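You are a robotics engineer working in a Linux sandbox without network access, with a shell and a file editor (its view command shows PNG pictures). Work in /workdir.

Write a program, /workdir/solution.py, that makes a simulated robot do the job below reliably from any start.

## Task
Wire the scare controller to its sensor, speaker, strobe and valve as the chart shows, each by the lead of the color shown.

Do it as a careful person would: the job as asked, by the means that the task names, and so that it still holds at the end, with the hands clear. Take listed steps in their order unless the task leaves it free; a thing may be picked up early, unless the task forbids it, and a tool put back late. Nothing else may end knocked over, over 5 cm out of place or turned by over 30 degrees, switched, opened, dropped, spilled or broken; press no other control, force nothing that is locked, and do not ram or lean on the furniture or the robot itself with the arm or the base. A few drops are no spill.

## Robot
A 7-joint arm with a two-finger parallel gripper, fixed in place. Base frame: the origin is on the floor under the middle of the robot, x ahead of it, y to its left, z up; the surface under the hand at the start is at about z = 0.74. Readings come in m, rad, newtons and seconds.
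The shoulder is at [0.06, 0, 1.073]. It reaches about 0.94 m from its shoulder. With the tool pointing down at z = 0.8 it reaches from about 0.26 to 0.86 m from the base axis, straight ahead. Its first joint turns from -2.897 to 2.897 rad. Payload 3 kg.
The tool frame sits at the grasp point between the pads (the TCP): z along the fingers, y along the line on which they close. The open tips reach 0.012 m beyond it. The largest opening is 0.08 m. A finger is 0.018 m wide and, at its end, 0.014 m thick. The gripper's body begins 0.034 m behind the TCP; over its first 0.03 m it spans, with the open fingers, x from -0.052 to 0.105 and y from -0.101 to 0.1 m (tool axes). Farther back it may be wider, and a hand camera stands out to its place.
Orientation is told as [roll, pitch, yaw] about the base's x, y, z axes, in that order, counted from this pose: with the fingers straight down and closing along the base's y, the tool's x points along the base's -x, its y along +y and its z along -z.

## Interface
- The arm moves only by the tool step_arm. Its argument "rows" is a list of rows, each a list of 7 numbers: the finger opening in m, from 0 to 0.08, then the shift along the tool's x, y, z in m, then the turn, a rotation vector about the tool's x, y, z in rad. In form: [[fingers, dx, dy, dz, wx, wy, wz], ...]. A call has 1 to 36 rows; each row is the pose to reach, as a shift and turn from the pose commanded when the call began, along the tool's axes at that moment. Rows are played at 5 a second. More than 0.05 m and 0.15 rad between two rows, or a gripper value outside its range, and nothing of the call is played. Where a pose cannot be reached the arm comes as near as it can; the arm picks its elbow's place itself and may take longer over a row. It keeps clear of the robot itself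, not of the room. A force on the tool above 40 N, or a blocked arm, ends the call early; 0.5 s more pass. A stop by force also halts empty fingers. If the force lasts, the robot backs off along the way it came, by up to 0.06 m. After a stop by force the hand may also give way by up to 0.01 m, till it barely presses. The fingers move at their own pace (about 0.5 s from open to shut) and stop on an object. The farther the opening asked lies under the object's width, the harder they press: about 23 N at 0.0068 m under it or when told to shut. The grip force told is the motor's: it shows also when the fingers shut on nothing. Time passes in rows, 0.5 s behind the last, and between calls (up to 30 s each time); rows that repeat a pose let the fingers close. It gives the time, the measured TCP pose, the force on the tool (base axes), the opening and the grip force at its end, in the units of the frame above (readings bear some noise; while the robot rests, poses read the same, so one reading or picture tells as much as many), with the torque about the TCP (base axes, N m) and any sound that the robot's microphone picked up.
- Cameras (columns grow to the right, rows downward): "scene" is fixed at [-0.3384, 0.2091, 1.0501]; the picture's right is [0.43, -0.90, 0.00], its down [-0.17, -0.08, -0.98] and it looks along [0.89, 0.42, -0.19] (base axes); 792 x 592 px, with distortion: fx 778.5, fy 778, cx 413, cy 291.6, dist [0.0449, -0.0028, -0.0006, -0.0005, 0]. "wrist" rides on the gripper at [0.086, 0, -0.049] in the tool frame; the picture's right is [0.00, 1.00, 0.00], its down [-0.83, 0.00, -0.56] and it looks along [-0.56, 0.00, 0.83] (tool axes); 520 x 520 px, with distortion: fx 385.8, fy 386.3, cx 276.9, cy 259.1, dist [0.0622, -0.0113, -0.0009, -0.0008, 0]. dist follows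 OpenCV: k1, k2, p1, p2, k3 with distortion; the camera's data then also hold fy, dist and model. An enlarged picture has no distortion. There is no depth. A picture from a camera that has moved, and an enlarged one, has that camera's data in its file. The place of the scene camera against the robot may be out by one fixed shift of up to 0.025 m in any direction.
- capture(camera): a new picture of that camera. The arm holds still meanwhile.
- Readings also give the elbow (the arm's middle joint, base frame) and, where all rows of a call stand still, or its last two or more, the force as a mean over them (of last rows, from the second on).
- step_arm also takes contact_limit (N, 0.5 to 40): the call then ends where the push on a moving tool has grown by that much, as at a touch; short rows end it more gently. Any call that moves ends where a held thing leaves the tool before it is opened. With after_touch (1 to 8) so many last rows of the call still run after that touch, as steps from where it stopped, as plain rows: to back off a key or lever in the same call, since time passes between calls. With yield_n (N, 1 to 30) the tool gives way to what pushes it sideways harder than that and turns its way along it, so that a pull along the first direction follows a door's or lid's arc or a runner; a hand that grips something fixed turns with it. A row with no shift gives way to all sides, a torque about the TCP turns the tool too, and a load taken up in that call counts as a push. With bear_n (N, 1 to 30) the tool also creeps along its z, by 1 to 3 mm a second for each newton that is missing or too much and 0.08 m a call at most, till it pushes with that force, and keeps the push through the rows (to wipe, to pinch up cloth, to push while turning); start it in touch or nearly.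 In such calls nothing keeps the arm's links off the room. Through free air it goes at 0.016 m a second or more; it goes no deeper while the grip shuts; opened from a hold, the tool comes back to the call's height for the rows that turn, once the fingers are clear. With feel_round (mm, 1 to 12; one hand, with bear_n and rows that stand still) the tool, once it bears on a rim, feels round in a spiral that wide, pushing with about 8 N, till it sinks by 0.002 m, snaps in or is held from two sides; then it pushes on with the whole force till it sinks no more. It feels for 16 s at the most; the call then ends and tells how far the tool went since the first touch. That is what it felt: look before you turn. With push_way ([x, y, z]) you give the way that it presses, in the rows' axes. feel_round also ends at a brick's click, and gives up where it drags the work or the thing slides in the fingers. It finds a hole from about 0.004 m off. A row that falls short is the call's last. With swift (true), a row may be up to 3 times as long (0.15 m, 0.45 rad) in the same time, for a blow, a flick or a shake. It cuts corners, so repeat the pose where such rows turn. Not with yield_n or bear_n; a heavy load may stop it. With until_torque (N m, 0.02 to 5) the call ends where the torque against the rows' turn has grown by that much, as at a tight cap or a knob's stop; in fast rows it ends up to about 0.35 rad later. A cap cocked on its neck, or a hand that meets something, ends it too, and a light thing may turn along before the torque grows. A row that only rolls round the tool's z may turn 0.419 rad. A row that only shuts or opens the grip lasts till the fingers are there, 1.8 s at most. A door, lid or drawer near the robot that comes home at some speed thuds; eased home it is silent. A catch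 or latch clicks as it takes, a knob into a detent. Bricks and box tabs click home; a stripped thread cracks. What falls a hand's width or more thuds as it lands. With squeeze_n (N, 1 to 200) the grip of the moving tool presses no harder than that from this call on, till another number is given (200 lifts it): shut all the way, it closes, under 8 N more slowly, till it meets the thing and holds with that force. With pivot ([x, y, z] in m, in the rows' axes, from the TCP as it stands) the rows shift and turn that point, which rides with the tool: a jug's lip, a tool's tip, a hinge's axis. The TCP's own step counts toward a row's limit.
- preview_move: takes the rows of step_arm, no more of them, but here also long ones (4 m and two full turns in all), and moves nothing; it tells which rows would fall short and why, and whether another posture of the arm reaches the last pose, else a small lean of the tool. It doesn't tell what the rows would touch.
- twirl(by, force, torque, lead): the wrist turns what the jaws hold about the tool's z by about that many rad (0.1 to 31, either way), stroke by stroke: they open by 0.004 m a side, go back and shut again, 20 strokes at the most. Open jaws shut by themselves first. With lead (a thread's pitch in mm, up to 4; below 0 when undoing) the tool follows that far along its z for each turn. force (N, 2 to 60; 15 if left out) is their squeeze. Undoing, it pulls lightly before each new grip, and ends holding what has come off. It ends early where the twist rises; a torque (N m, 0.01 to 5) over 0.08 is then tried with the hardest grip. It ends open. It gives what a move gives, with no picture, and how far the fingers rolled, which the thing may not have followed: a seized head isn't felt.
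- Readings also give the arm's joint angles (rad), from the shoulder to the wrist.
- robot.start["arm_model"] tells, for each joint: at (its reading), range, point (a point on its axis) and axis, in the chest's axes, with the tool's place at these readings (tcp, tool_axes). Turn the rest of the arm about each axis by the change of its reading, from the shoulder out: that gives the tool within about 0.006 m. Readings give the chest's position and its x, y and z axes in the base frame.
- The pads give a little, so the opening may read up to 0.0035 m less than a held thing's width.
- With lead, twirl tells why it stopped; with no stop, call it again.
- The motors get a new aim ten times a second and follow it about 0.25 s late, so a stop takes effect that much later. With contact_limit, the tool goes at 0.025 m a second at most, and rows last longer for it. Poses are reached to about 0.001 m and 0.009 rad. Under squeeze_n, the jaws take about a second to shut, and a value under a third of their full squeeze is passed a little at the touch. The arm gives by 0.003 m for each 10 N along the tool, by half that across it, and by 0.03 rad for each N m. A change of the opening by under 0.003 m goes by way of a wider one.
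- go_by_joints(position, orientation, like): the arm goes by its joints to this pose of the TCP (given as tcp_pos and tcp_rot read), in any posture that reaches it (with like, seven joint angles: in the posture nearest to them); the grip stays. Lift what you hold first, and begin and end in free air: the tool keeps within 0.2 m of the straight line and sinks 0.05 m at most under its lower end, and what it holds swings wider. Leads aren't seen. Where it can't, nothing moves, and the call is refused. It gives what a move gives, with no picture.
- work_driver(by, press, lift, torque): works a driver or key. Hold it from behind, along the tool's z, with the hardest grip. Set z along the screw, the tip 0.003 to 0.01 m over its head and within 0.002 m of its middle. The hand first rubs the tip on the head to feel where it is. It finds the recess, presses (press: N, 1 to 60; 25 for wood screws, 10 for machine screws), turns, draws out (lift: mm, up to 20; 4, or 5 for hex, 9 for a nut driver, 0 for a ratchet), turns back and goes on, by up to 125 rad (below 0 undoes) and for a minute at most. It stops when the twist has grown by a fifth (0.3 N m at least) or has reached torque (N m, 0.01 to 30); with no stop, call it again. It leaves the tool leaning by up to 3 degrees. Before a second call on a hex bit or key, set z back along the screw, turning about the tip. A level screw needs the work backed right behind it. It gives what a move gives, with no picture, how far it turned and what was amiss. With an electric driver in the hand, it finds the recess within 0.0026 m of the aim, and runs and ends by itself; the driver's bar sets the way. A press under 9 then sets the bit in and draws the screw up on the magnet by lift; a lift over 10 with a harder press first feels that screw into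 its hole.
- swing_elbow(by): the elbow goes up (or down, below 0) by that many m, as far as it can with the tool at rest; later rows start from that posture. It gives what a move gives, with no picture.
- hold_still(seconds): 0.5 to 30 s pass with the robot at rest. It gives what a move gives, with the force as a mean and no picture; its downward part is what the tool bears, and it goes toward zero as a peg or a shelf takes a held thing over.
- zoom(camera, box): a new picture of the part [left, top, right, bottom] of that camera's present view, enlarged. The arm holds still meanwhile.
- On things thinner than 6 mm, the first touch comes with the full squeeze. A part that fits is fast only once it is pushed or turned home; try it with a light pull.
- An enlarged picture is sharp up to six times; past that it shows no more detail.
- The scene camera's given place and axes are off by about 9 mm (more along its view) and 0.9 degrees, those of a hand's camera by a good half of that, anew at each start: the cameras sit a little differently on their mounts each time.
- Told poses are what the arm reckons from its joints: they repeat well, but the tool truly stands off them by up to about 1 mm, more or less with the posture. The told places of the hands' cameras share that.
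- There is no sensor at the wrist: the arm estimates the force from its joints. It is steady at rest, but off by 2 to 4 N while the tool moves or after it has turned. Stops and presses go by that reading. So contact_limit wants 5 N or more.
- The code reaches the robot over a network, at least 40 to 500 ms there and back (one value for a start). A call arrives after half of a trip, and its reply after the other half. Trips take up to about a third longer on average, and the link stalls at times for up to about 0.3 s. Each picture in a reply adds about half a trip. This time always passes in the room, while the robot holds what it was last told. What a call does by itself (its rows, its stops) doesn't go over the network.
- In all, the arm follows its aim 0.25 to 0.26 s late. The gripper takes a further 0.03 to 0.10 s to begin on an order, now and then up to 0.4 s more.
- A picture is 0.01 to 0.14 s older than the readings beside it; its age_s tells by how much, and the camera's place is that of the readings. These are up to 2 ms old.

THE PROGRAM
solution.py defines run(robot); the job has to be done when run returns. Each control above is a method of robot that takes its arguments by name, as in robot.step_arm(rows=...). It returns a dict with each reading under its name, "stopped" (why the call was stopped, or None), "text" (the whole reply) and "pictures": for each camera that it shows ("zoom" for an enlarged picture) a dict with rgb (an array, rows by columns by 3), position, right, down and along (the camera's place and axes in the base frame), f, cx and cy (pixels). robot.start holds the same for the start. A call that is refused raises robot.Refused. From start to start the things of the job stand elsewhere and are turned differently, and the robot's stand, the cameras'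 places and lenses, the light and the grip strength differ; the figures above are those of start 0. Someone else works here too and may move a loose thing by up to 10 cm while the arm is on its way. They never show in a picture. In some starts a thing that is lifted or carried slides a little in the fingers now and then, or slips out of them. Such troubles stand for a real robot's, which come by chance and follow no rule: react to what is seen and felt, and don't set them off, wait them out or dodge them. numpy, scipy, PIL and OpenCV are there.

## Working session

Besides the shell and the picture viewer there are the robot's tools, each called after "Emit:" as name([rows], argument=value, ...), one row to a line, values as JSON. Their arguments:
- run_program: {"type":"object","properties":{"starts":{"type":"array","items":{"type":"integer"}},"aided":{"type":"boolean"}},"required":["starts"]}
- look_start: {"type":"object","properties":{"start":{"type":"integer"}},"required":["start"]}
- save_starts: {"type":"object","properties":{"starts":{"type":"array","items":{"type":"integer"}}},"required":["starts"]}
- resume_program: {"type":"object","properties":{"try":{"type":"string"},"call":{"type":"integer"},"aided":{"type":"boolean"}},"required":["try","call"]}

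Start 0 reads:
t: 0.0
tcp_pos: [0.3239, 0.4518, 1.0873]
tcp_rot: [0.0, 0.0, 0.0]
force: [0.0, 0.0, 0.0]
wrist_torque: [0.0, 0.0, 0.0]
grip_width: 0.08
finger_force: 0.2
joint angles: [1.021, -0.084, 0.021, 2.126, 0.002, 1.101, 1.042]
elbow: [0.0881, 0.0479, 1.3949]
chest position: [-0.0, 0.0001, 1.073]
chest axes: [[1.0, 0.0004, 0.0], [-0.0004, 1.0, 0.0], [0.0, 0.0, 1.0]]
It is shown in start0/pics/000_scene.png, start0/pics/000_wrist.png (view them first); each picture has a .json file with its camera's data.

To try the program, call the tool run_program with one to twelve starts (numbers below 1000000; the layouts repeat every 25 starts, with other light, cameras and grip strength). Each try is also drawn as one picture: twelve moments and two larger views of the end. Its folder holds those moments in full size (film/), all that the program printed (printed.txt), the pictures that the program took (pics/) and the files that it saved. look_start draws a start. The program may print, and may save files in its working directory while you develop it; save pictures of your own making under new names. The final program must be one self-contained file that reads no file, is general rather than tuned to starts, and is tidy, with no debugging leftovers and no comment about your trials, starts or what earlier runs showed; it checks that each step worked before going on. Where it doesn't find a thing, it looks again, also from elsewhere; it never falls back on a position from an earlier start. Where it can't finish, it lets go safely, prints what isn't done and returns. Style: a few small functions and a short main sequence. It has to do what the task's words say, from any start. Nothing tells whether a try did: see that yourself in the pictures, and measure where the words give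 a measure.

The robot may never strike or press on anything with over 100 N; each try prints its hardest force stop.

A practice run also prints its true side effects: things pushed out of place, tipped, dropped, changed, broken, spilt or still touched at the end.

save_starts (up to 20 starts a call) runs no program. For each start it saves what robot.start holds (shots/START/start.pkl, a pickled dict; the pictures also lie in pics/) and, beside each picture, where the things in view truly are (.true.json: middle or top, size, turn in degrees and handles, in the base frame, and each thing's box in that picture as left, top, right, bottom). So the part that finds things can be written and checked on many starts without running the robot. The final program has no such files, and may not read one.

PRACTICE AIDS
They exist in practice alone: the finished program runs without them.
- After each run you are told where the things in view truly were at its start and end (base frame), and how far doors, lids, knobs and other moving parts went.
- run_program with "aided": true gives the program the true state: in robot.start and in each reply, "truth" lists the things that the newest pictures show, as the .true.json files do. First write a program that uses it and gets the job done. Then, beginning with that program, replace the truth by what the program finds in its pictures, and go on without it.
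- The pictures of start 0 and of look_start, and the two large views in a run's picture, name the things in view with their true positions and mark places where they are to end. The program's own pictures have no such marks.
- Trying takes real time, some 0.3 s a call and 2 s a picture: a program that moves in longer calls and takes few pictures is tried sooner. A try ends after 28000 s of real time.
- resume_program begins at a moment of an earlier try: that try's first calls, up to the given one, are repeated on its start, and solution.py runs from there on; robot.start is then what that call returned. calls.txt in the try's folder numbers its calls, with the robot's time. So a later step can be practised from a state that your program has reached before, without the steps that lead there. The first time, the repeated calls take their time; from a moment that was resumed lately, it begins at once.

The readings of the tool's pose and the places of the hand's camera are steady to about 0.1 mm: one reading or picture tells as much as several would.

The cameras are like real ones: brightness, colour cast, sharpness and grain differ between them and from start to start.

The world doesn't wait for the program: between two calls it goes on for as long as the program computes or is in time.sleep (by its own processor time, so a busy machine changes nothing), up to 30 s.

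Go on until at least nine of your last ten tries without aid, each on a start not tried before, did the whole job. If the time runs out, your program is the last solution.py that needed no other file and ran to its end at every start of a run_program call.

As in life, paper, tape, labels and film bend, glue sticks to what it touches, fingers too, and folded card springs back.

```bash
cd /workdir; ls -laR . | head -50; cat start0/pics/*.json; nproc; free -g; python3 -c "import cv2, scipy, numpy; print(cv2.__version__, scipy.__version__, numpy.__version__)"
```

```text
.:
total 16
drwxr-xr-x  4 agent agent 4096 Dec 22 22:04 .
drwxr-xr-x 22 root  root  4096 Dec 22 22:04 ..
drwxr-xr-x  2 agent agent 4096 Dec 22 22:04 pics
drwxr-xr-x  3 agent agent 4096 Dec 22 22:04 start0

./pics:
total 8
drwxr-xr-x 2 agent agent 4096 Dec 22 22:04 .
drwxr-xr-x 4 agent agent 4096 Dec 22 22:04 ..

./start0:
total 12
drwxr-xr-x 3 agent agent 4096 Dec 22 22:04 .
drwxr-xr-x 4 agent agent 4096 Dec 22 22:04 ..
drwxr-xr-x 2 agent agent 4096 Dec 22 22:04 pics

./start0/pics:
total 912
drwxr-xr-x 2 agent agent   4096 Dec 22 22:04 .
drwxr-xr-x 3 agent agent   4096 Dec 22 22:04 ..
-rw-r--r-- 1 agent agent    278 Jan  1  1970 000_scene.json
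-rw-r--r-- 1 agent agent 509903 Jan  1  1970 000_scene.png
-rw-r--r-- 1 agent agent    277 Jan  1  1970 000_wrist.json
-rw-r--r-- 1 agent agent 401862 Jan  1  1970 000_wrist.png
{"position": [-0.3384, 0.2091, 1.0501], "right": [0.4303, -0.9027, 0.0], "down": [-0.168, -0.0801, -0.9825], "along": [0.8869, 0.4227, -0.1862], "f": 778.5, "cx": 413.0, "cy": 291.6, "fy": 778.0, "dist": [0.0449, -0.0028, -0.0006, -0.0005, 0], "model": "radial", "age_s": 0.041}{"position": [0.2381, 0.4513, 1.1362], "right": [-0.0009, 1.0, -0.0007], "down": [0.8265, 0.0011, 0.5629], "along": [0.5629, -0.0001, -0.8265], "f": 385.8, "cx": 276.9, "cy": 259.1, "fy": 386.3, "dist": [0.0622, -0.0113, -0.0009, -0.0008, 0], "model": "radial", "age_s": 0.043}2
               total        used        free      shared  buff/cache   available
Mem:               3           0           3           0           0           3
Swap:              0           0           0
4.12.0 1.16.1 2.3.5
```

View /workdir/start0/pics/000_scene.png

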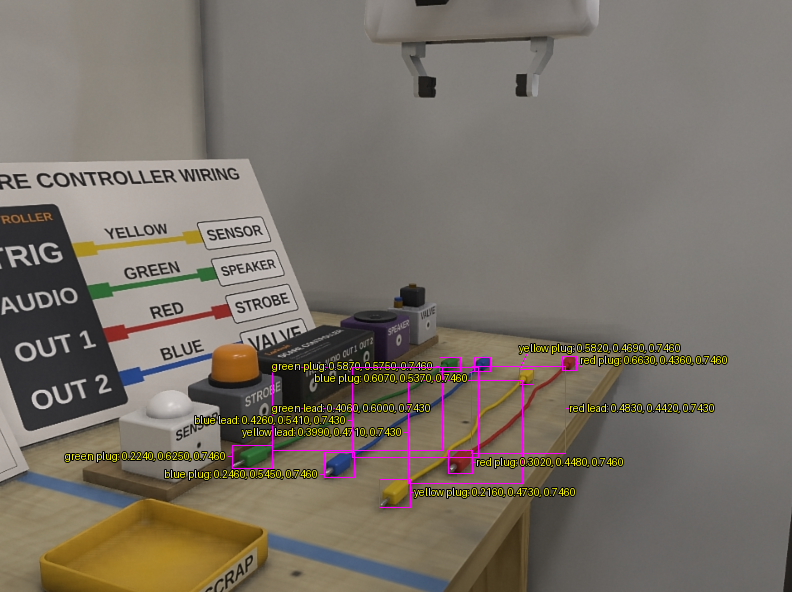

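View /workdir/start0/pics/000_wrist.png

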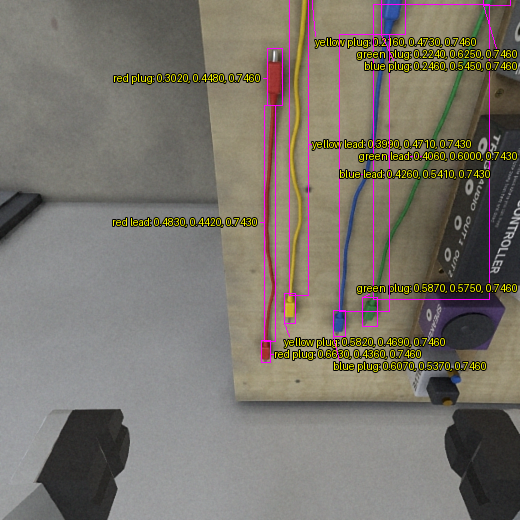

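Emit:
save_starts(starts=[0,1,2,3,4,5,6,7,8,9,10,11,12,13,14,15,16,17,18,19])

```text
shots/0: start.pkl, pics/000_scene.true.json, pics/000_wrist.true.json
shots/1: start.pkl, pics/000_scene.true.json, pics/000_wrist.true.json
shots/2: start.pkl, pics/000_scene.true.json, pics/000_wrist.true.json
shots/3: start.pkl, pics/000_scene.true.json, pics/000_wrist.true.json
shots/4: start.pkl, pics/000_scene.true.json, pics/000_wrist.true.json
shots/5: start.pkl, pics/000_scene.true.json, pics/000_wrist.true.json
shots/6: start.pkl, pics/000_scene.true.json, pics/000_wrist.true.json
shots/7: start.pkl, pics/000_scene.true.json, pics/000_wrist.true.json
shots/8: start.pkl, pics/000_scene.true.json, pics/000_wrist.true.json
shots/9: start.pkl, pics/000_scene.true.json, pics/000_wrist.true.json
shots/10: start.pkl, pics/000_scene.true.json, pics/000_wrist.true.json
shots/11: start.pkl, pics/000_scene.true.json, pics/000_wrist.true.json
shots/12: start.pkl, pics/000_scene.true.json, pics/000_wrist.true.json
shots/13: start.pkl, pics/000_scene.true.json, pics/000_wrist.true.json
shots/14: start.pkl, pics/000_scene.true.json, pics/000_wrist.true.json
shots/15: start.pkl, pics/000_scene.true.json, pics/000_wrist.true.json
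shots/16: start.pkl, pics/000_scene.true.json, pics/000_wrist.true.json
shots/17: start.pkl, pics/000_scene.true.json, pics/000_wrist.true.json
shots/18: start.pkl, pics/000_scene.true.json, pics/000_wrist.true.json
shots/19: start.pkl, pics/000_scene.true.json, pics/000_wrist.true.json
```

Emit:
look_start(start=1)

```text
t: 0.0
tcp_pos: [-0.0051, 0.4601, 1.1026]
tcp_rot: [0.002, -0.005, 0.007]
force: [0.0, 0.0, 0.0]
wrist_torque: [0.0, 0.0, 0.0]
grip_width: 0.0799
finger_force: 0.0
joint angles: [0.853, -0.394, 0.78, 2.278, 0.293, 1.166, 1.468]
elbow: [-0.0282, -0.0129, 1.3869]
chest position: [-0.0001, -0.0, 1.0732]
chest axes: [[1.0, 0.0, 0.0], [0.0, 1.0, 0.0], [0.0, 0.0, 1.0]]
pictures: runs/002_start1/pics/000_scene.png, runs/002_start1/pics/000_wrist.png
```

Emit:
save_starts(starts=[20,21,22,23,24,25,26,27,28,29,30,31,32,33,34,35,36,37,38,39])

```text
shots/20: start.pkl, pics/000_scene.true.json, pics/000_wrist.true.json
shots/21: start.pkl, pics/000_scene.true.json, pics/000_wrist.true.json
shots/22: start.pkl, pics/000_scene.true.json, pics/000_wrist.true.json
shots/23: start.pkl, pics/000_scene.true.json, pics/000_wrist.true.json
shots/24: start.pkl, pics/000_scene.true.json, pics/000_wrist.true.json
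shots/25: start.pkl, pics/000_scene.true.json, pics/000_wrist.true.json
shots/26: start.pkl, pics/000_scene.true.json, pics/000_wrist.true.json
shots/27: start.pkl, pics/000_scene.true.json, pics/000_wrist.true.json
shots/28: start.pkl, pics/000_scene.true.json, pics/000_wrist.true.json
shots/29: start.pkl, pics/000_scene.true.json, pics/000_wrist.true.json
shots/30: start.pkl, pics/000_scene.true.json, pics/000_wrist.true.json
shots/31: start.pkl, pics/000_scene.true.json, pics/000_wrist.true.json
shots/32: start.pkl, pics/000_scene.true.json, pics/000_wrist.true.json
shots/33: start.pkl, pics/000_scene.true.json, pics/000_wrist.true.json
shots/34: start.pkl, pics/000_scene.true.json, pics/000_wrist.true.json
shots/35: start.pkl, pics/000_scene.true.json, pics/000_wrist.true.json
shots/36: start.pkl, pics/000_scene.true.json, pics/000_wrist.true.json
shots/37: start.pkl, pics/000_scene.true.json, pics/000_wrist.true.json
shots/38: start.pkl, pics/000_scene.true.json, pics/000_wrist.true.json
shots/39: start.pkl, pics/000_scene.true.json, pics/000_wrist.true.json
```

```bash
cd /workdir; ls shots/0 shots/0/pics; cat shots/0/pics/000_scene.true.json; echo; python3 -c "
import pickle
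d=pickle.load(open('shots/0/start.pkl','rb'))
for k,v in d.items():
    if k!='pictures': print(k,repr(v))
for k,v in d['pictures'].items():
    print(k,{a:(b if a!='rgb' else b.shape) for a,b in v.items()})
"
python3 -c "
import cv2,numpy as np
for n in range(3):
  ims=[cv2.resize(cv2.imread(f'shots/{i}/pics/000_scene.png'),(600,450)) for i in range(n*9,n*9+9)]
  cv2.imwrite(f'pics/m{n}.png',np.vstack([np.hstack(ims[i*3:i*3+3]) for i in range(3)]))
"
```

```text
shots/0:
pics
start.pkl

shots/0/pics:
000_scene.json
000_scene.png
000_scene.true.json
000_wrist.json
000_wrist.png
000_wrist.true.json
{"time_s": 0.0, "things": [{"name": "yellow lead", "centre": [0.399, 0.471, 0.743], "corners": [[0.239, 0.473, 0.746], [0.239, 0.473, 0.746], [0.559, 0.47, 0.746], [0.559, 0.47, 0.746]], "top_z": 0.746, "box": [408, 380, 522, 483]}, {"name": "yellow plug", "centre": [0.216, 0.473, 0.746], "size": [0.013, 0.013, 0.05], "yaw": -24.0, "tilt": 90, "foot_top_z": [0.74, 0.753], "box": [379, 479, 410, 507]}, {"name": "yellow plug", "centre": [0.582, 0.469, 0.746], "size": [0.013, 0.013, 0.05], "yaw": 6.0, "tilt": 90, "foot_top_z": [0.74, 0.753], "box": [519, 369, 533, 384]}, {"name": "green lead", "centre": [0.406, 0.6, 0.743], "corners": [[0.247, 0.622, 0.746], [0.564, 0.578, 0.746], [0.564, 0.578, 0.746], [0.247, 0.622, 0.746]], "top_z": 0.746, "box": [272, 367, 442, 450]}, {"name": "green plug", "centre": [0.224, 0.625, 0.746], "size": [0.013, 0.013, 0.05], "yaw": 1.0, "tilt": 90, "foot_top_z": [0.74, 0.753], "box": [232, 445, 272, 468]}, {"name": "green plug", "centre": [0.587, 0.575, 0.746], "size": [0.013, 0.013, 0.05], "yaw": 10.0, "tilt": 90, "foot_top_z": [0.74, 0.753], "box": [439, 357, 460, 371]}, {"name": "red lead", "centre": [0.483, 0.442, 0.743], "corners": [[0.323, 0.447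, 0.746], [0.323, 0.447, 0.746], [0.642, 0.437, 0.746], [0.642, 0.437, 0.746]], "top_z": 0.746, "box": [471, 366, 565, 453]}, {"name": "red plug", "centre": [0.302, 0.448, 0.746], "size": [0.013, 0.013, 0.046], "yaw": -5.0, "tilt": 90, "foot_top_z": [0.74, 0.753], "box": [448, 450, 472, 473]}, {"name": "red plug", "centre": [0.663, 0.436, 0.746], "size": [0.013, 0.013, 0.046], "yaw": -21.0, "tilt": 90, "foot_top_z": [0.74, 0.753], "box": [562, 356, 576, 370]}, {"name": "blue lead", "centre": [0.426, 0.541, 0.743], "corners": [[0.266, 0.544, 0.746], [0.586, 0.537, 0.746], [0.586, 0.537, 0.746], [0.266, 0.544, 0.746]], "top_z": 0.746, "box": [352, 367, 478, 457]}, {"name": "blue plug", "centre": [0.246, 0.545, 0.746], "size": [0.013, 0.013, 0.046], "yaw": 16.0, "tilt": 90, "foot_top_z": [0.74, 0.753], "box": [324, 452, 354, 477]}, {"name": "blue plug", "centre": [0.607, 0.537, 0.746], "size": [0.013, 0.013, 0.046], "yaw": 2.0, "tilt": 90, "foot_top_z": [0.74, 0.753], "box": [474, 357, 490, 371]}]}
stopped None
text 't: 0.0\ntcp_pos: [0.3239, 0.4518, 1.0873]\ntcp_rot: [0.0, 0.0, 0.0]\nforce: [0.0, 0.0, 0.0]\nwrist_torque: [0.0, 0.0, 0.0]\ngrip_width: 0.08\nfinger_force: 0.2\njoint angles: [1.021, -0.084, 0.021, 2.126, 0.002, 1.101, 1.042]\nelbow: [0.0881, 0.0479, 1.3949]\nchest position: [-0.0, 0.0001, 1.073]\nchest axes: [[1.0, 0.0004, 0.0], [-0.0004, 1.0, 0.0], [0.0, 0.0, 1.0]]'
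t 0.0
tcp_pos [0.3239, 0.4518, 1.0873]
tcp_rot [0.0, 0.0, 0.0]
force [0.0, 0.0, 0.0]
wrist_torque [0.0, 0.0, 0.0]
grip_width 0.08
finger_force 0.2
joint angles [1.021, -0.084, 0.021, 2.126, 0.002, 1.101, 1.042]
elbow [0.0881, 0.0479, 1.3949]
chest position [-0.0, 0.0001, 1.073]
chest axes [[1.0, 0.0004, 0.0], [-0.0004, 1.0, 0.0], [0.0, 0.0, 1.0]]
arm_model {'at': [1.02137, -0.0843, 0.02007, 2.12546, 0.00209, 1.10078, 1.04109], 'range': [[-2.86234, 2.86234], [-1.72788, 1.72788], [-2.86234, 2.86234], [0.10472, 3.03687], [-2.86234, 2.86234], [-0.57596, 3.12414], [-3.64774, 2.07694]], 'point': [[0.06, 0.0, 0.0], [0.06, 0.0, 0.0], [0.0461, -0.0227, 0.3149], [0.0876, 0.0482, 0.3218], [0.2795, 0.3759, 0.2214], [0.2795, 0.3759, 0.2214], [0.324, 0.4518, 0.1143]], 'axis': [[0.0, 0.0, 1.0], [-0.8528, 0.5223, 0.0], [-0.044, -0.0719, 0.9964], [-0.8631, 0.5051, -0.0017], [0.4509, 0.769, -0.4531], [-0.8626, 0.5059, 0.0002], [-0.0004, -0.0002, -1.0]], 'slides': [False, False, False, False, False, False, False], 'tcp': [0.324, 0.4517, 0.0143], 'tool_axes': [[-1.0, 0.0008, 0.0004], [0.0008, 1.0, -0.0002], [-0.0004, -0.0002, -1.0]]}
scene {'position': array([-0.3384,  0.2091,  1.0501]), 'right': array([ 0.4303, -0.9027,  0.    ]), 'down': array([-0.168 , -0.0801, -0.9825]), 'along': array([ 0.8869,  0.4227, -0.1862]), 'f': 778.5, 'cx': 413.0, 'cy': 291.6, 'fy': 778.0, 'dist': array([ 0.0449, -0.0028, -0.0006, -0.0005,  0.    ]), 'model': 'radial', 'age_s': 0.041, 'rgb': (592, 792, 3)}
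wrist {'position': array([0.2381, 0.4513, 1.1362]), 'right': array([-9.e-04,  1.e+00, -7.e-04]), 'down': array([0.8265, 0.0011, 0.5629]), 'along': array([ 5.629e-01, -1.000e-04, -8.265e-01]), 'f': 385.8, 'cx': 276.9, 'cy': 259.1, 'fy': 386.3, 'dist': array([ 0.0622, -0.0113, -0.0009, -0.0008,  0.    ]), 'model': 'radial', 'age_s': 0.043, 'rgb': (520, 520, 3)}
```

View /workdir/pics/m0.png

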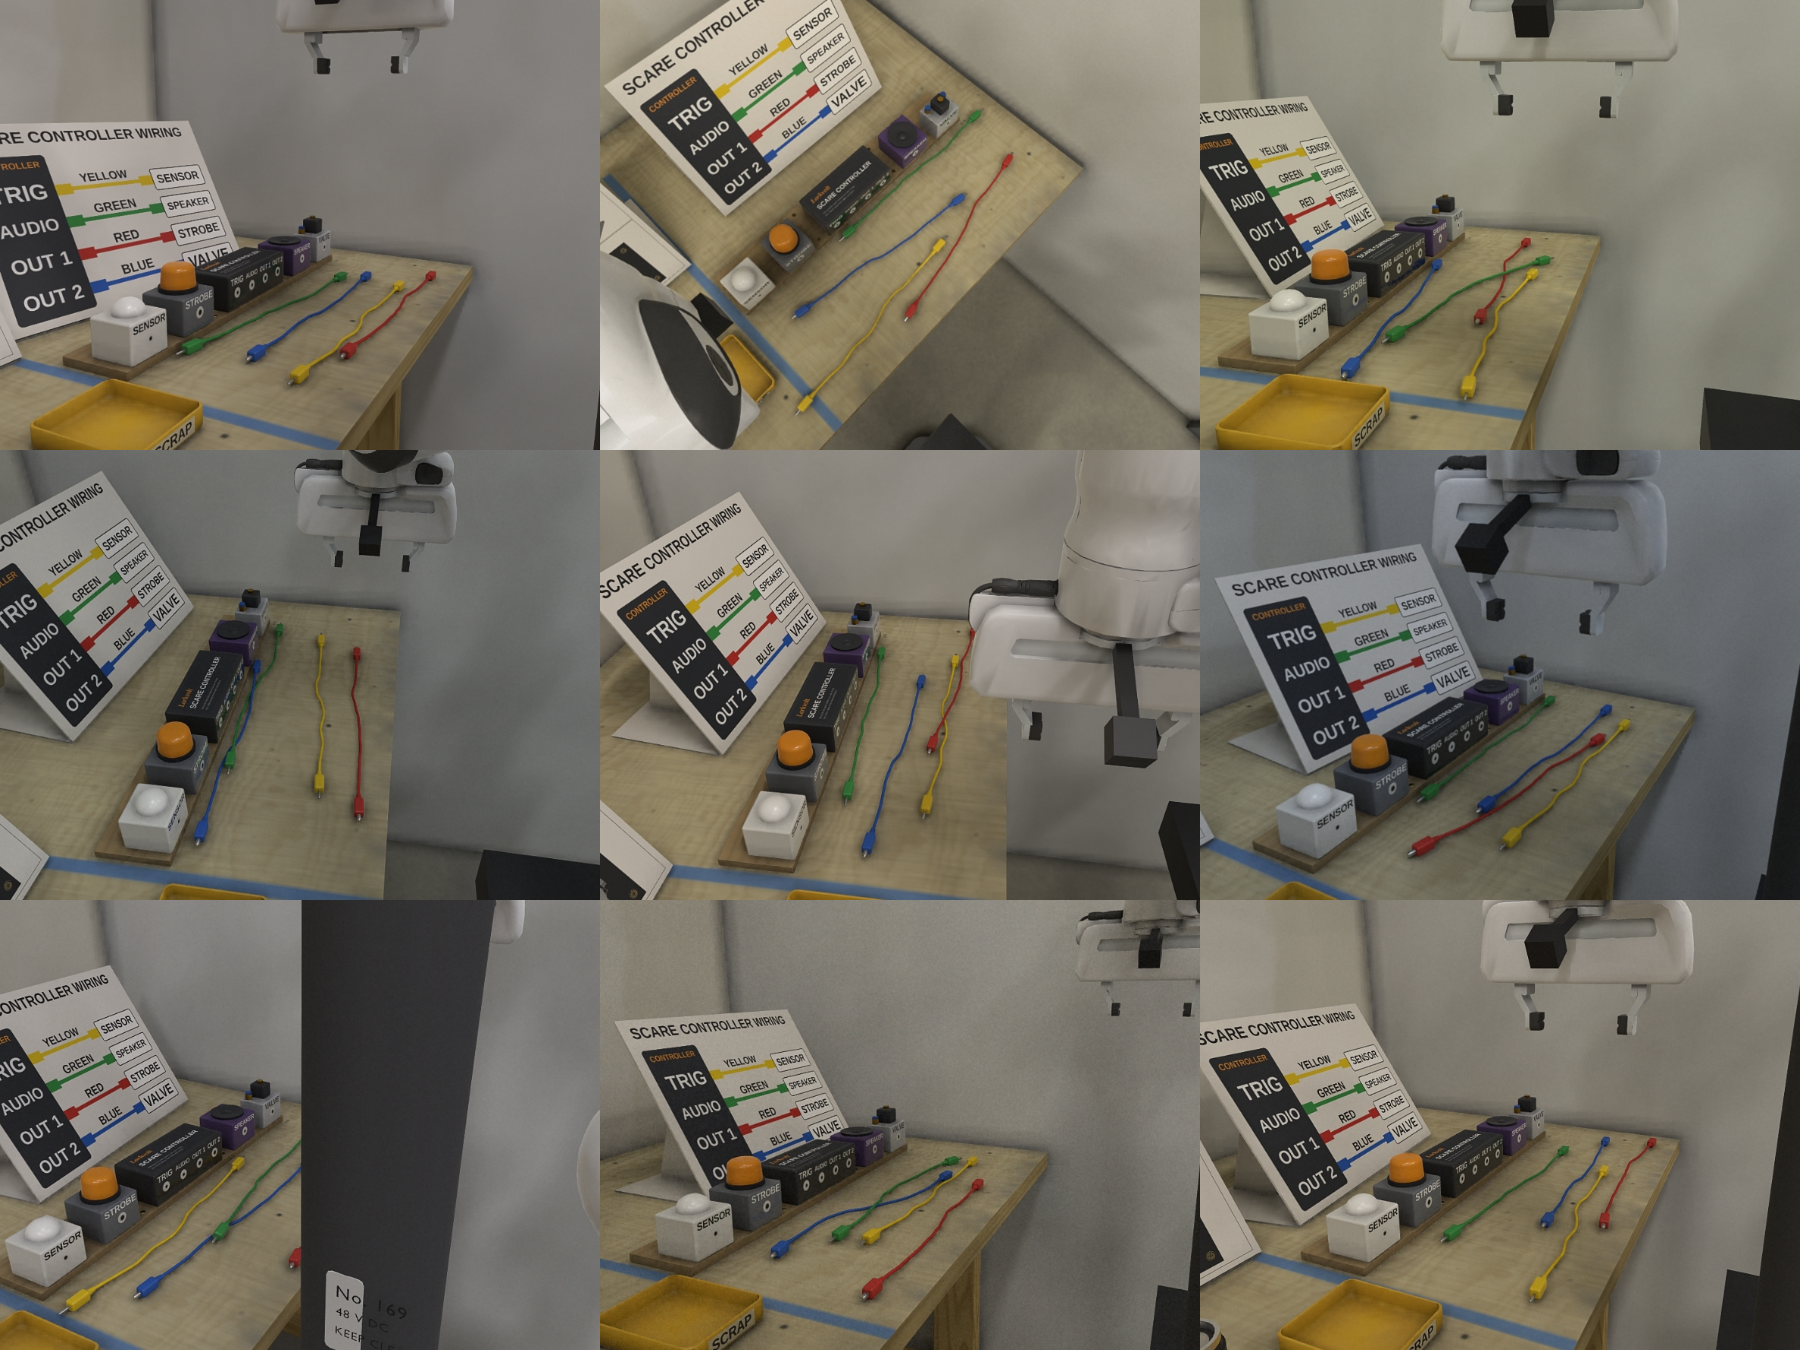

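View /workdir/pics/m1.png

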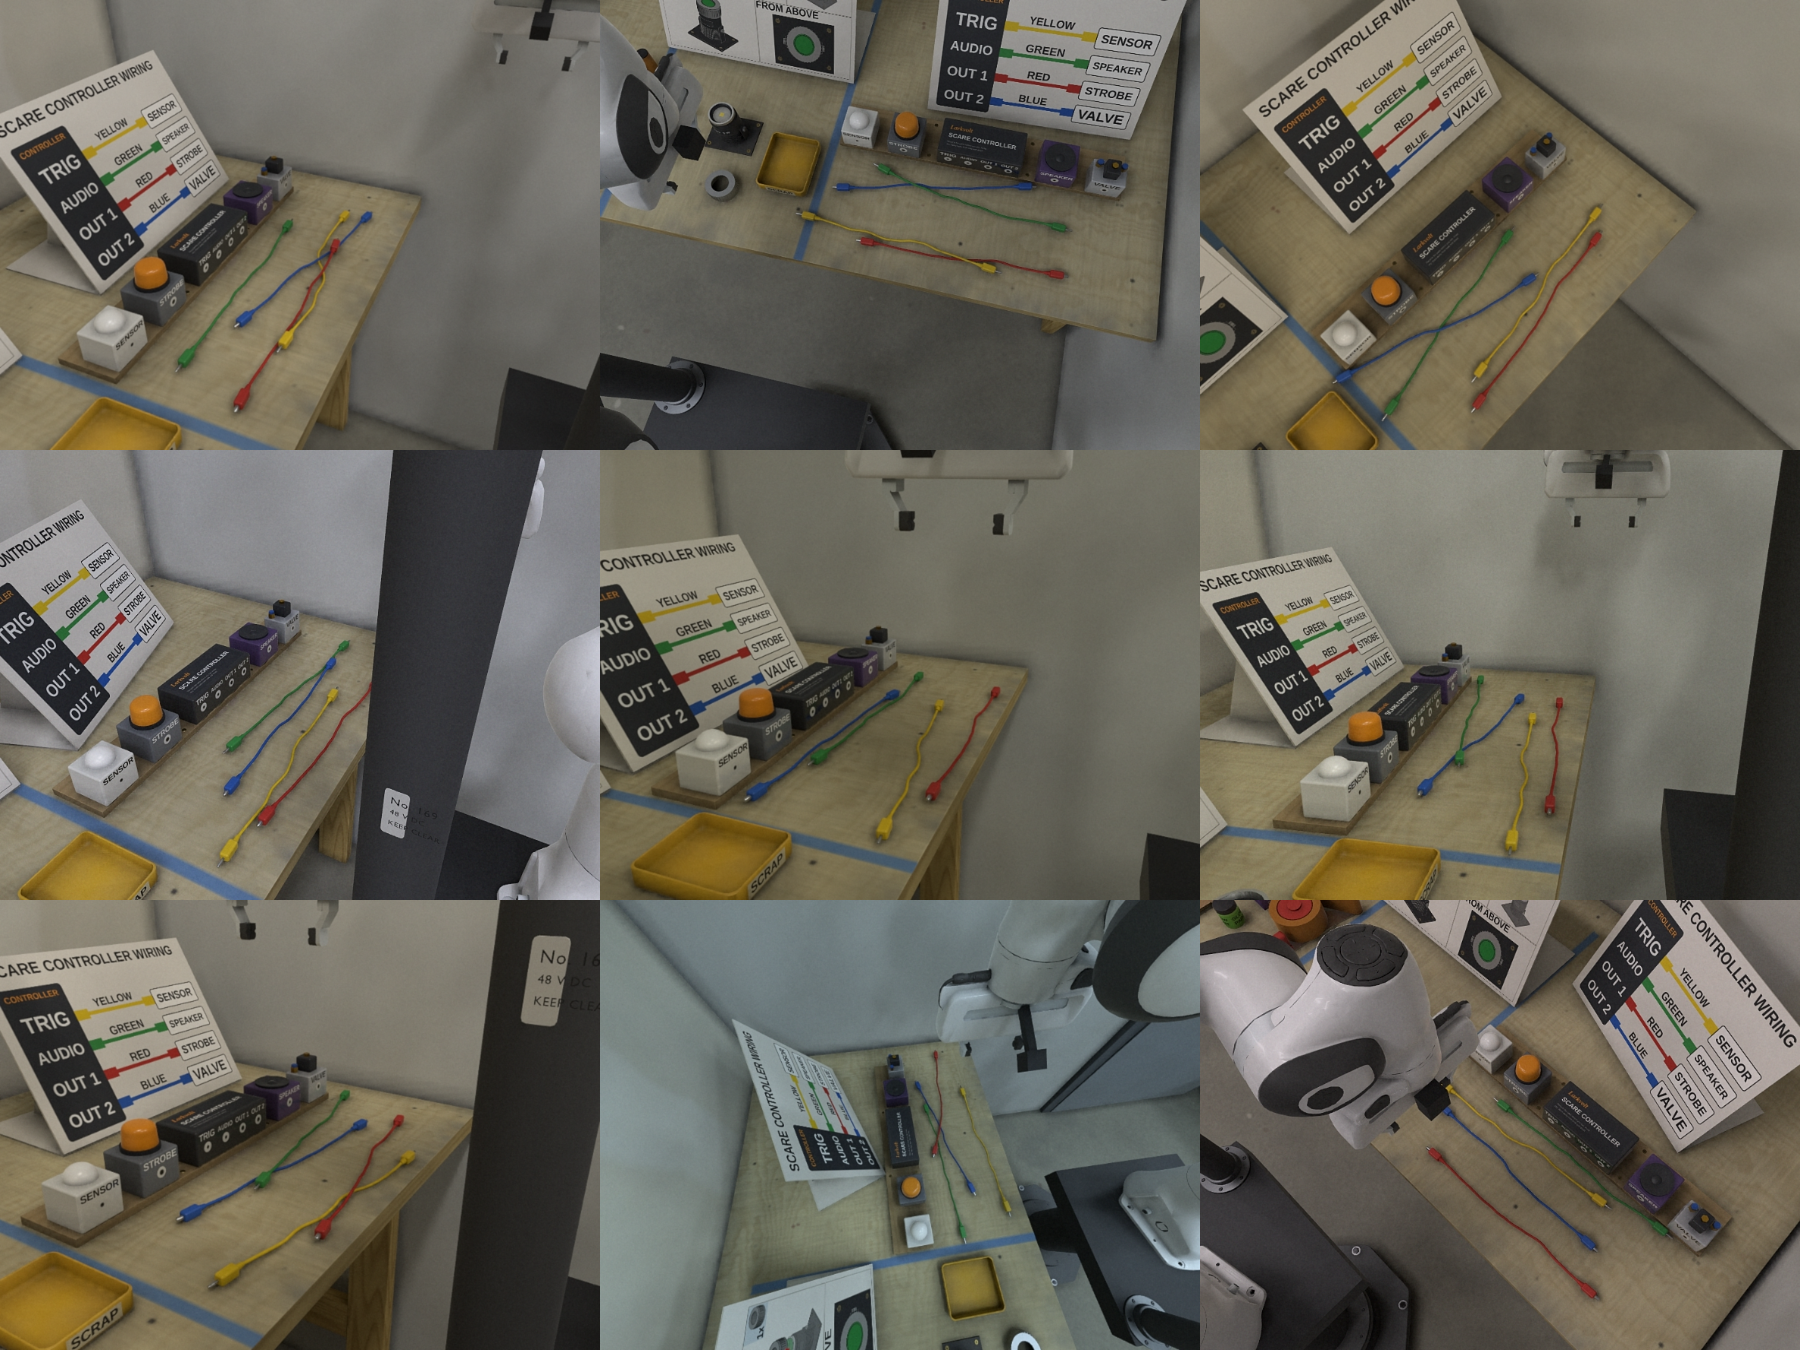

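View /workdir/pics/m2.png

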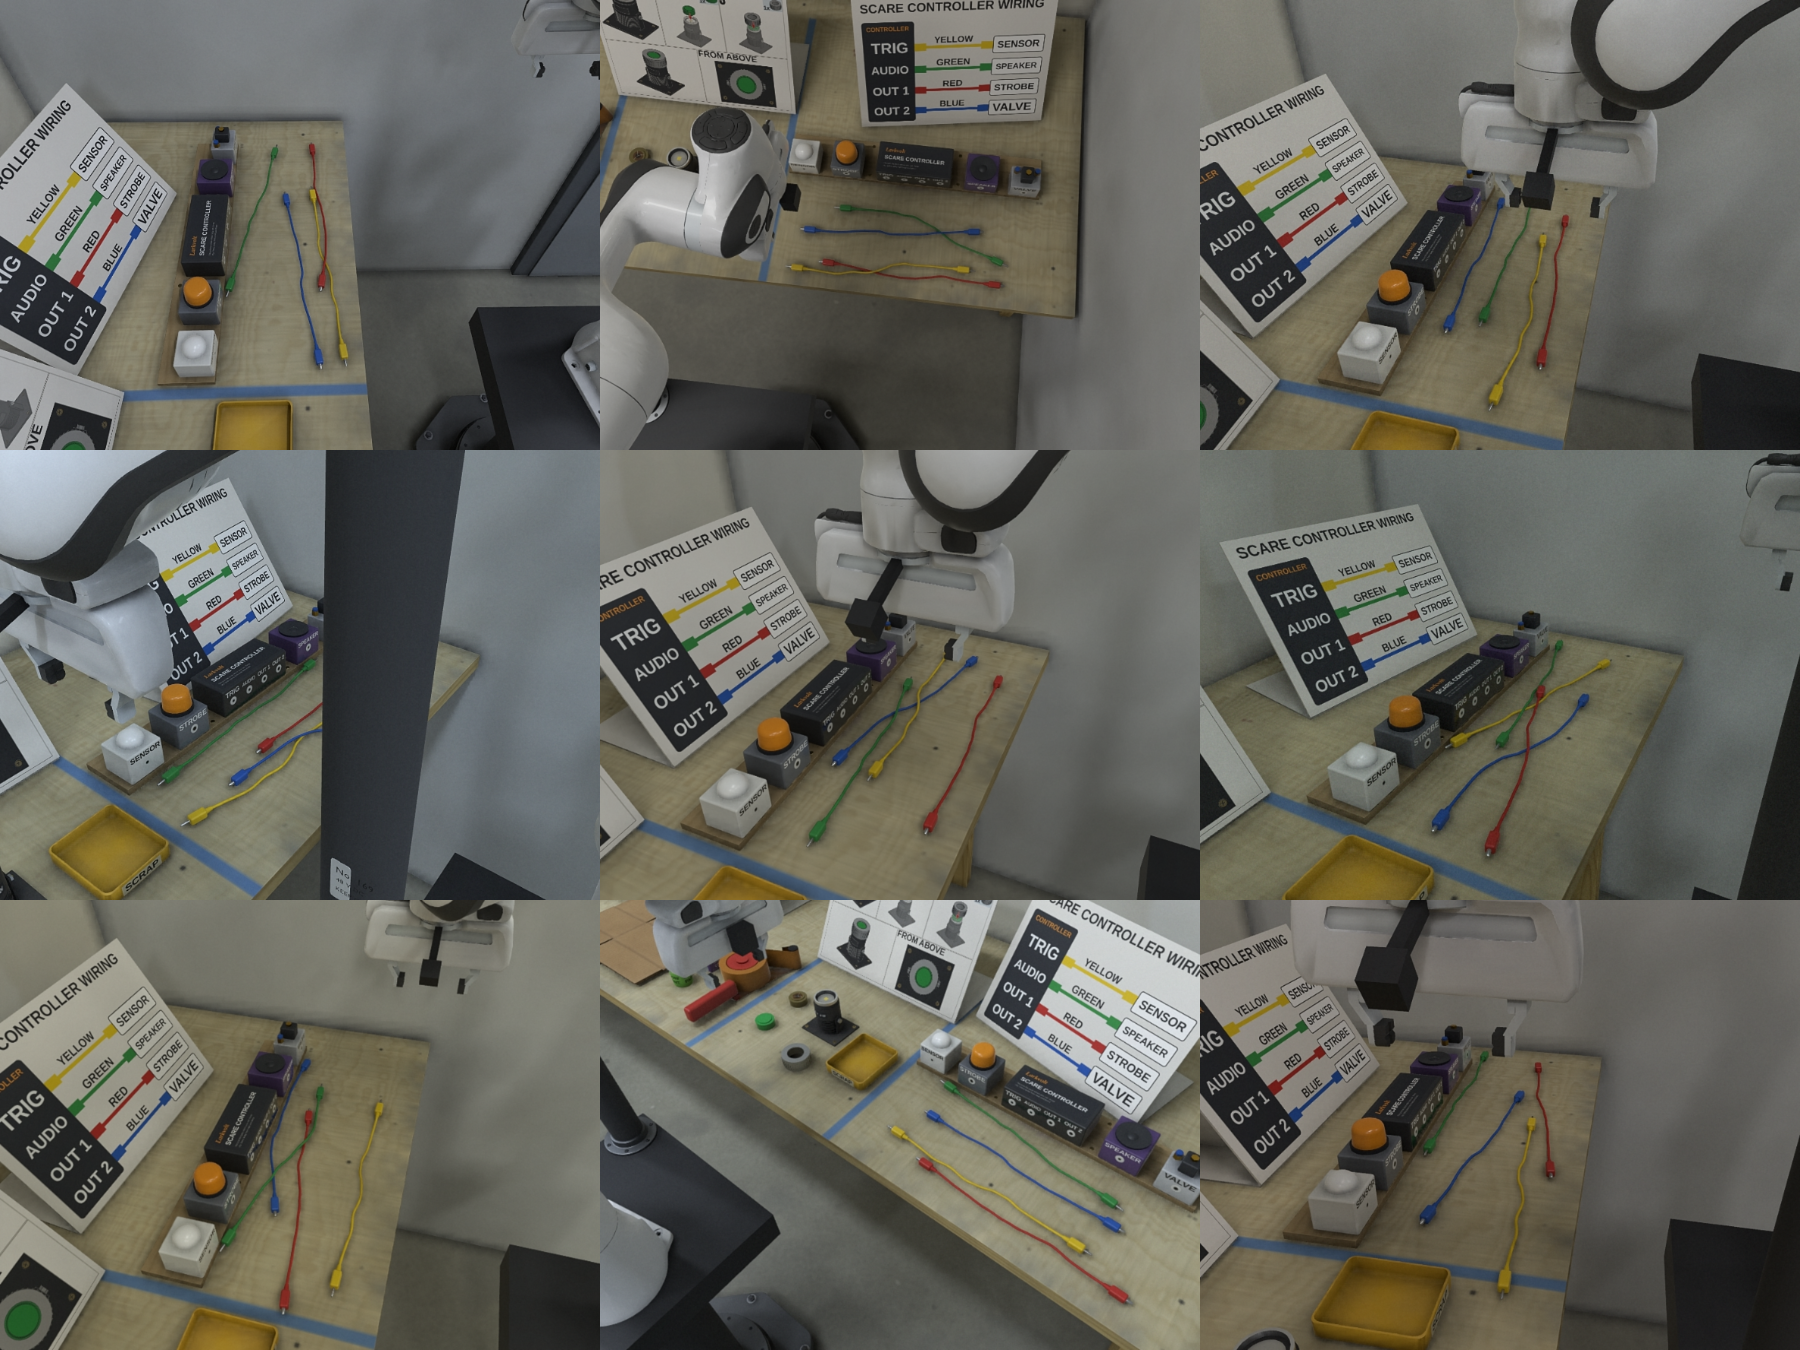

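```bash
cd /workdir; cat > /tmp/l.py <<'E'
import pickle,json,numpy as np
for s in range(27):
    d=pickle.load(open(f'shots/{s}/start.pkl','rb'))
    th={}
    for c in ('scene','wrist'):
        for t in json.load(open(f'shots/{s}/pics/000_{c}.true.json'))['things']:
            th[(t['name'],tuple(t['centre']))]=t
    w=d['pictures']['wrist']
    print(s,d['tcp_pos'],'sh',d['chest position'][2],d['arm_model']['point'][0],'f',w['f'],w['rgb'].shape[:2],np.round(w['position']-d['tcp_pos'],3),np.round(w['along'],2))
    print('   ',' '.join(f"{k[0][0]}{k[1][0]:.2f},{k[1][1]:.2f},{k[1][2]:.3f}" for k in sorted(th) if 'plug' in k[0]), set(k[0] for k in th if 'plug' not in k[0] and 'lead' not in k[0]) or '')
E
python3 /tmp/l.py; python3 -c "
import cv2,numpy as np
ims=[cv2.resize(cv2.imread(f'shots/{i}/pics/000_wrist.png'),(330,330)) for i in range(25)]
cv2.imwrite(f'pics/w.png',np.vstack([np.hstack(ims[i*5:i*5+5]) for i in range(5)]))
"
```

```text
0 [0.3239, 0.4518, 1.0873] sh 1.073 [0.06, 0.0, 0.0] f 385.8 (520, 520) [-0.086 -0.001  0.049] [ 0.56 -0.   -0.83]
    b0.25,0.55,0.746 b0.61,0.54,0.746 g0.22,0.62,0.746 g0.59,0.57,0.746 r0.30,0.45,0.746 r0.66,0.44,0.746 y0.22,0.47,0.746 y0.58,0.47,0.746 
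1 [-0.0051, 0.4601, 1.1026] sh 1.0732 [0.06, 0.0, 0.0] f 385.8 (520, 520) [-0.086 -0.001  0.048] [ 0.57  0.01 -0.82]
    b0.10,0.52,0.746 b0.46,0.47,0.746 g0.26,0.57,0.746 g0.63,0.57,0.746 r0.24,0.38,0.746 r0.59,0.46,0.746 y0.00,0.40,0.746 y0.37,0.43,0.746 {'scrap tray'}
2 [0.0922, 0.3663, 1.033] sh 1.0729 [0.06, 0.0, 0.0] f 385.8 (520, 520) [-0.087  0.     0.049] [ 0.56  0.   -0.83]
    b0.10,0.59,0.746 b0.46,0.63,0.746 g0.19,0.58,0.746 g0.53,0.46,0.747 r0.27,0.49,0.746 r0.63,0.51,0.746 y0.09,0.45,0.746 y0.46,0.46,0.746 {'scrap tray'}
3 [0.3981, 0.3876, 1.0097] sh 1.0731 [0.06, 0.0, 0.0] f 385.8 (520, 520) [-0.086 -0.001  0.049] [ 0.56  0.   -0.83]
    b0.13,0.57,0.746 b0.49,0.58,0.747 g0.26,0.56,0.747 g0.62,0.56,0.746 r0.20,0.37,0.746 r0.56,0.41,0.746 y0.23,0.43,0.746 y0.59,0.48,0.746 
4 [-0.0638, 0.3921, 1.0355] sh 1.0731 [0.06, 0.0, 0.0] f 385.8 (520, 520) [-0.085 -0.     0.049] [ 0.56 -0.   -0.83]
    b0.03,0.61,0.746 b0.39,0.59,0.746 g0.12,0.66,0.746 g0.48,0.68,0.746 r0.23,0.55,0.747 r0.59,0.50,0.746 y0.10,0.54,0.746 y0.47,0.53,0.746 {'scrap tray'}
5 [0.0098, 0.4094, 1.0425] sh 1.0731 [0.06, 0.0, 0.0] f 385.8 (520, 520) [-0.086  0.001  0.049] [ 0.56  0.   -0.83]
    b0.13,0.54,0.746 b0.49,0.52,0.746 g0.12,0.62,0.746 g0.48,0.62,0.746 r0.02,0.56,0.746 r0.37,0.49,0.746 y0.08,0.48,0.746 y0.45,0.47,0.746 {'scrap tray'}
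6 [0.443, 0.3283, 1.0904] sh 1.073 [0.06, 0.0, 0.0] f 385.8 (520, 520) [-0.085 -0.     0.049] [ 0.56  0.   -0.83]
    b0.10,0.54,0.746 b0.46,0.52,0.746 g0.23,0.53,0.749 g0.59,0.56,0.746 r0.23,0.41,0.746 r0.59,0.46,0.746 y0.04,0.60,0.746 y0.41,0.62,0.746 
7 [0.4109, 0.2584, 1.0221] sh 1.073 [0.06, 0.0, 0.0] f 385.8 (520, 520) [-0.086  0.001  0.049] [ 0.56 -0.   -0.83]
    b0.07,0.64,0.746 b0.41,0.55,0.746 g0.13,0.59,0.746 g0.49,0.57,0.746 r0.03,0.49,0.746 r0.39,0.49,0.746 y0.14,0.55,0.746 y0.51,0.54,0.746 
8 [0.071, 0.3733, 1.0301] sh 1.0729 [0.06, 0.0, 0.0] f 385.8 (520, 520) [-0.086  0.     0.049] [ 0.56  0.   -0.83]
    b0.19,0.45,0.746 b0.55,0.46,0.746 g0.10,0.55,0.746 g0.46,0.52,0.746 r0.21,0.38,0.746 r0.58,0.38,0.746 y0.03,0.40,0.746 y0.39,0.42,0.746 {'scrap tray'}
9 [0.4633, 0.2748, 1.0777] sh 1.0732 [0.06, 0.0, 0.0] f 385.8 (520, 520) [-0.086  0.     0.049] [ 0.56  0.   -0.83]
    b0.10,0.59,0.746 b0.45,0.51,0.746 g-0.00,0.63,0.746 g0.36,0.64,0.746 r-0.03,0.53,0.746 r0.33,0.53,0.751 y0.08,0.52,0.746 y0.44,0.56,0.746 
10 [-0.1707, 0.4831, 1.0113] sh 1.073 [0.06, 0.0, 0.0] f 385.8 (520, 520) [-0.086  0.     0.049] [ 0.56  0.   -0.83]
    b0.01,0.60,0.746 b0.36,0.68,0.746 g0.08,0.66,0.747 g0.44,0.61,0.746 r0.09,0.50,0.746 r0.45,0.51,0.746 y-0.04,0.52,0.746 y0.33,0.50,0.747 {'knurled bezel', 'scrap tray'}
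11 [-0.1058, 0.4387, 1.1133] sh 1.073 [0.06, 0.0, 0.0] f 385.8 (520, 520) [-0.086  0.001  0.049] [ 0.56 -0.   -0.83]
    b0.07,0.69,0.746 b0.41,0.57,0.746 g0.09,0.59,0.746 g0.45,0.66,0.746 r0.20,0.49,0.746 r0.56,0.54,0.746 y0.24,0.52,0.746 y0.60,0.57,0.746 {'knurled bezel', 'scrap tray'}
12 [0.4183, 0.2705, 1.0177] sh 1.073 [0.06, 0.0, 0.0] f 385.8 (520, 520) [-0.086 -0.     0.048] [ 0.56  0.   -0.83]
    b0.05,0.47,0.746 b0.41,0.48,0.746 g0.13,0.52,0.746 g0.49,0.48,0.746 r0.03,0.39,0.746 r0.39,0.38,0.746 y-0.04,0.41,0.746 y0.32,0.43,0.746 
13 [0.0847, 0.4264, 1.0765] sh 1.0731 [0.06, 0.0, 0.0] f 385.8 (520, 520) [-0.086 -0.001  0.049] [ 0.56  0.   -0.83]
    b0.07,0.66,0.746 b0.43,0.63,0.746 g0.18,0.64,0.746 g0.54,0.62,0.746 r0.15,0.46,0.746 r0.51,0.47,0.746 y0.06,0.49,0.746 y0.42,0.54,0.746 {'scrap tray'}
14 [0.4406, 0.3251, 1.0793] sh 1.073 [0.06, 0.0, 0.0] f 385.8 (520, 520) [-0.086 -0.001  0.049] [ 0.56  0.   -0.83]
    b0.10,0.53,0.746 b0.45,0.47,0.746 g0.19,0.51,0.747 g0.55,0.57,0.746 r0.08,0.36,0.746 r0.45,0.39,0.746 y-0.00,0.40,0.746 y0.36,0.43,0.746 
15 [0.1493, 0.5118, 1.0695] sh 1.073 [0.06, 0.0, 0.0] f 385.8 (520, 520) [-0.085  0.     0.049] [ 0.56  0.   -0.83]
    b0.04,0.58,0.746 b0.40,0.53,0.746 g0.16,0.55,0.747 g0.52,0.62,0.746 r0.10,0.42,0.746 r0.45,0.48,0.746 y-0.03,0.46,0.746 y0.33,0.41,0.746 {'scrap tray'}
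16 [0.3223, 0.4574, 1.0953] sh 1.0732 [0.06, 0.0, 0.0] f 385.8 (520, 520) [-0.087 -0.     0.049] [ 0.56  0.   -0.83]
    b0.15,0.46,0.746 b0.50,0.55,0.746 g0.05,0.51,0.746 g0.41,0.54,0.746 r0.27,0.54,0.747 r0.62,0.46,0.746 y0.09,0.38,0.746 y0.46,0.41,0.746 
17 [0.1294, 0.4389, 1.0587] sh 1.0731 [0.06, 0.0, 0.0] f 385.8 (520, 520) [-0.086 -0.001  0.049] [ 0.56  0.   -0.83]
    b0.04,0.53,0.746 b0.40,0.53,0.746 g0.11,0.61,0.746 g0.47,0.63,0.746 r0.09,0.45,0.746 r0.45,0.47,0.746 y0.00,0.56,0.746 y0.37,0.60,0.746 
18 [0.3928, 0.1192, 1.0962] sh 1.073 [0.06, 0.0, 0.0] f 385.8 (520, 520) [-0.085 -0.     0.049] [ 0.56 -0.   -0.83]
    b0.07,0.52,0.746 b0.43,0.57,0.746 g0.22,0.68,0.746 g0.57,0.60,0.746 r0.22,0.50,0.747 r0.58,0.51,0.746 y0.08,0.47,0.746 y0.44,0.52,0.746 
19 [0.1069, 0.4877, 1.0897] sh 1.073 [0.06, 0.0, 0.0] f 385.8 (520, 520) [-0.086  0.001  0.049] [ 0.56 -0.   -0.83]
    b0.10,0.56,0.746 b0.46,0.60,0.747 g0.17,0.62,0.746 g0.52,0.54,0.746 r0.15,0.49,0.746 r0.51,0.48,0.746 y0.09,0.47,0.746 y0.45,0.51,0.746 
20 [0.0612, 0.4232, 1.0381] sh 1.073 [0.06, 0.0, 0.0] f 385.8 (520, 520) [-0.086 -0.     0.048] [ 0.56  0.   -0.83]
    b0.13,0.59,0.746 b0.49,0.61,0.746 g0.16,0.55,0.746 g0.52,0.55,0.746 r0.09,0.44,0.746 r0.45,0.47,0.746 y0.01,0.49,0.746 y0.38,0.50,0.746 {'scrap tray'}
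21 [-0.1459, 0.4631, 1.0803] sh 1.073 [0.06, 0.0, 0.0] f 385.8 (520, 520) [-0.086  0.     0.049] [ 0.56 -0.   -0.83]
    b0.10,0.53,0.746 b0.45,0.46,0.746 g0.04,0.62,0.746 g0.41,0.63,0.746 r0.17,0.55,0.746 r0.54,0.54,0.746 y0.00,0.53,0.746 y0.36,0.49,0.746 {'knurled bezel', 'scrap tray'}
22 [0.0461, 0.5009, 1.0305] sh 1.0729 [0.06, 0.0, 0.0] f 385.8 (520, 520) [-0.086  0.001  0.049] [ 0.56 -0.   -0.83]
    b0.13,0.66,0.746 b0.47,0.56,0.746 g-0.01,0.61,0.746 g0.35,0.65,0.747 r0.07,0.48,0.746 r0.43,0.50,0.746 y0.12,0.60,0.746 y0.49,0.62,0.746 {'scrap tray'}
23 [0.3649, 0.148, 1.0219] sh 1.0729 [0.06, 0.0, 0.0] f 385.8 (520, 520) [-0.086  0.     0.049] [ 0.56  0.   -0.83]
    b0.12,0.51,0.746 b0.47,0.45,0.746 g0.31,0.52,0.747 g0.67,0.58,0.746 r0.12,0.43,0.746 r0.47,0.53,0.747 y0.28,0.58,0.746 y0.62,0.46,0.746 
24 [0.394, 0.3975, 1.0298] sh 1.0729 [0.06, 0.0, 0.0] f 385.8 (520, 520) [-0.086  0.001  0.049] [ 0.56 -0.   -0.83]
    b0.14,0.58,0.746 b0.49,0.63,0.746 g0.06,0.63,0.746 g0.42,0.58,0.746 r-0.01,0.52,0.746 r0.35,0.58,0.746 y0.04,0.46,0.746 y0.40,0.46,0.746 
25 [-0.0468, 0.4077, 1.0251] sh 1.0728 [0.06, 0.0, 0.0] f 385.8 (520, 520) [-0.087 -0.     0.049] [ 0.56 -0.   -0.83]
    b0.25,0.55,0.746 b0.61,0.54,0.746 g0.22,0.62,0.746 g0.59,0.57,0.746 r0.30,0.45,0.746 r0.66,0.44,0.746 y0.22,0.47,0.746 y0.58,0.47,0.746 {'scorched lens', 'knurled bezel', 'scrap tray', 'clean lens'}
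26 [-0.0849, 0.4338, 1.0693] sh 1.0731 [0.06, 0.0, 0.0] f 385.8 (520, 520) [-0.086  0.     0.049] [ 0.56 -0.   -0.83]
    b0.10,0.52,0.746 b0.46,0.47,0.746 g0.26,0.57,0.746 g0.63,0.57,0.746 r0.24,0.38,0.746 r0.59,0.46,0.746 y0.00,0.40,0.746 y0.37,0.43,0.746 {'knurled bezel', 'scrap tray'}
```

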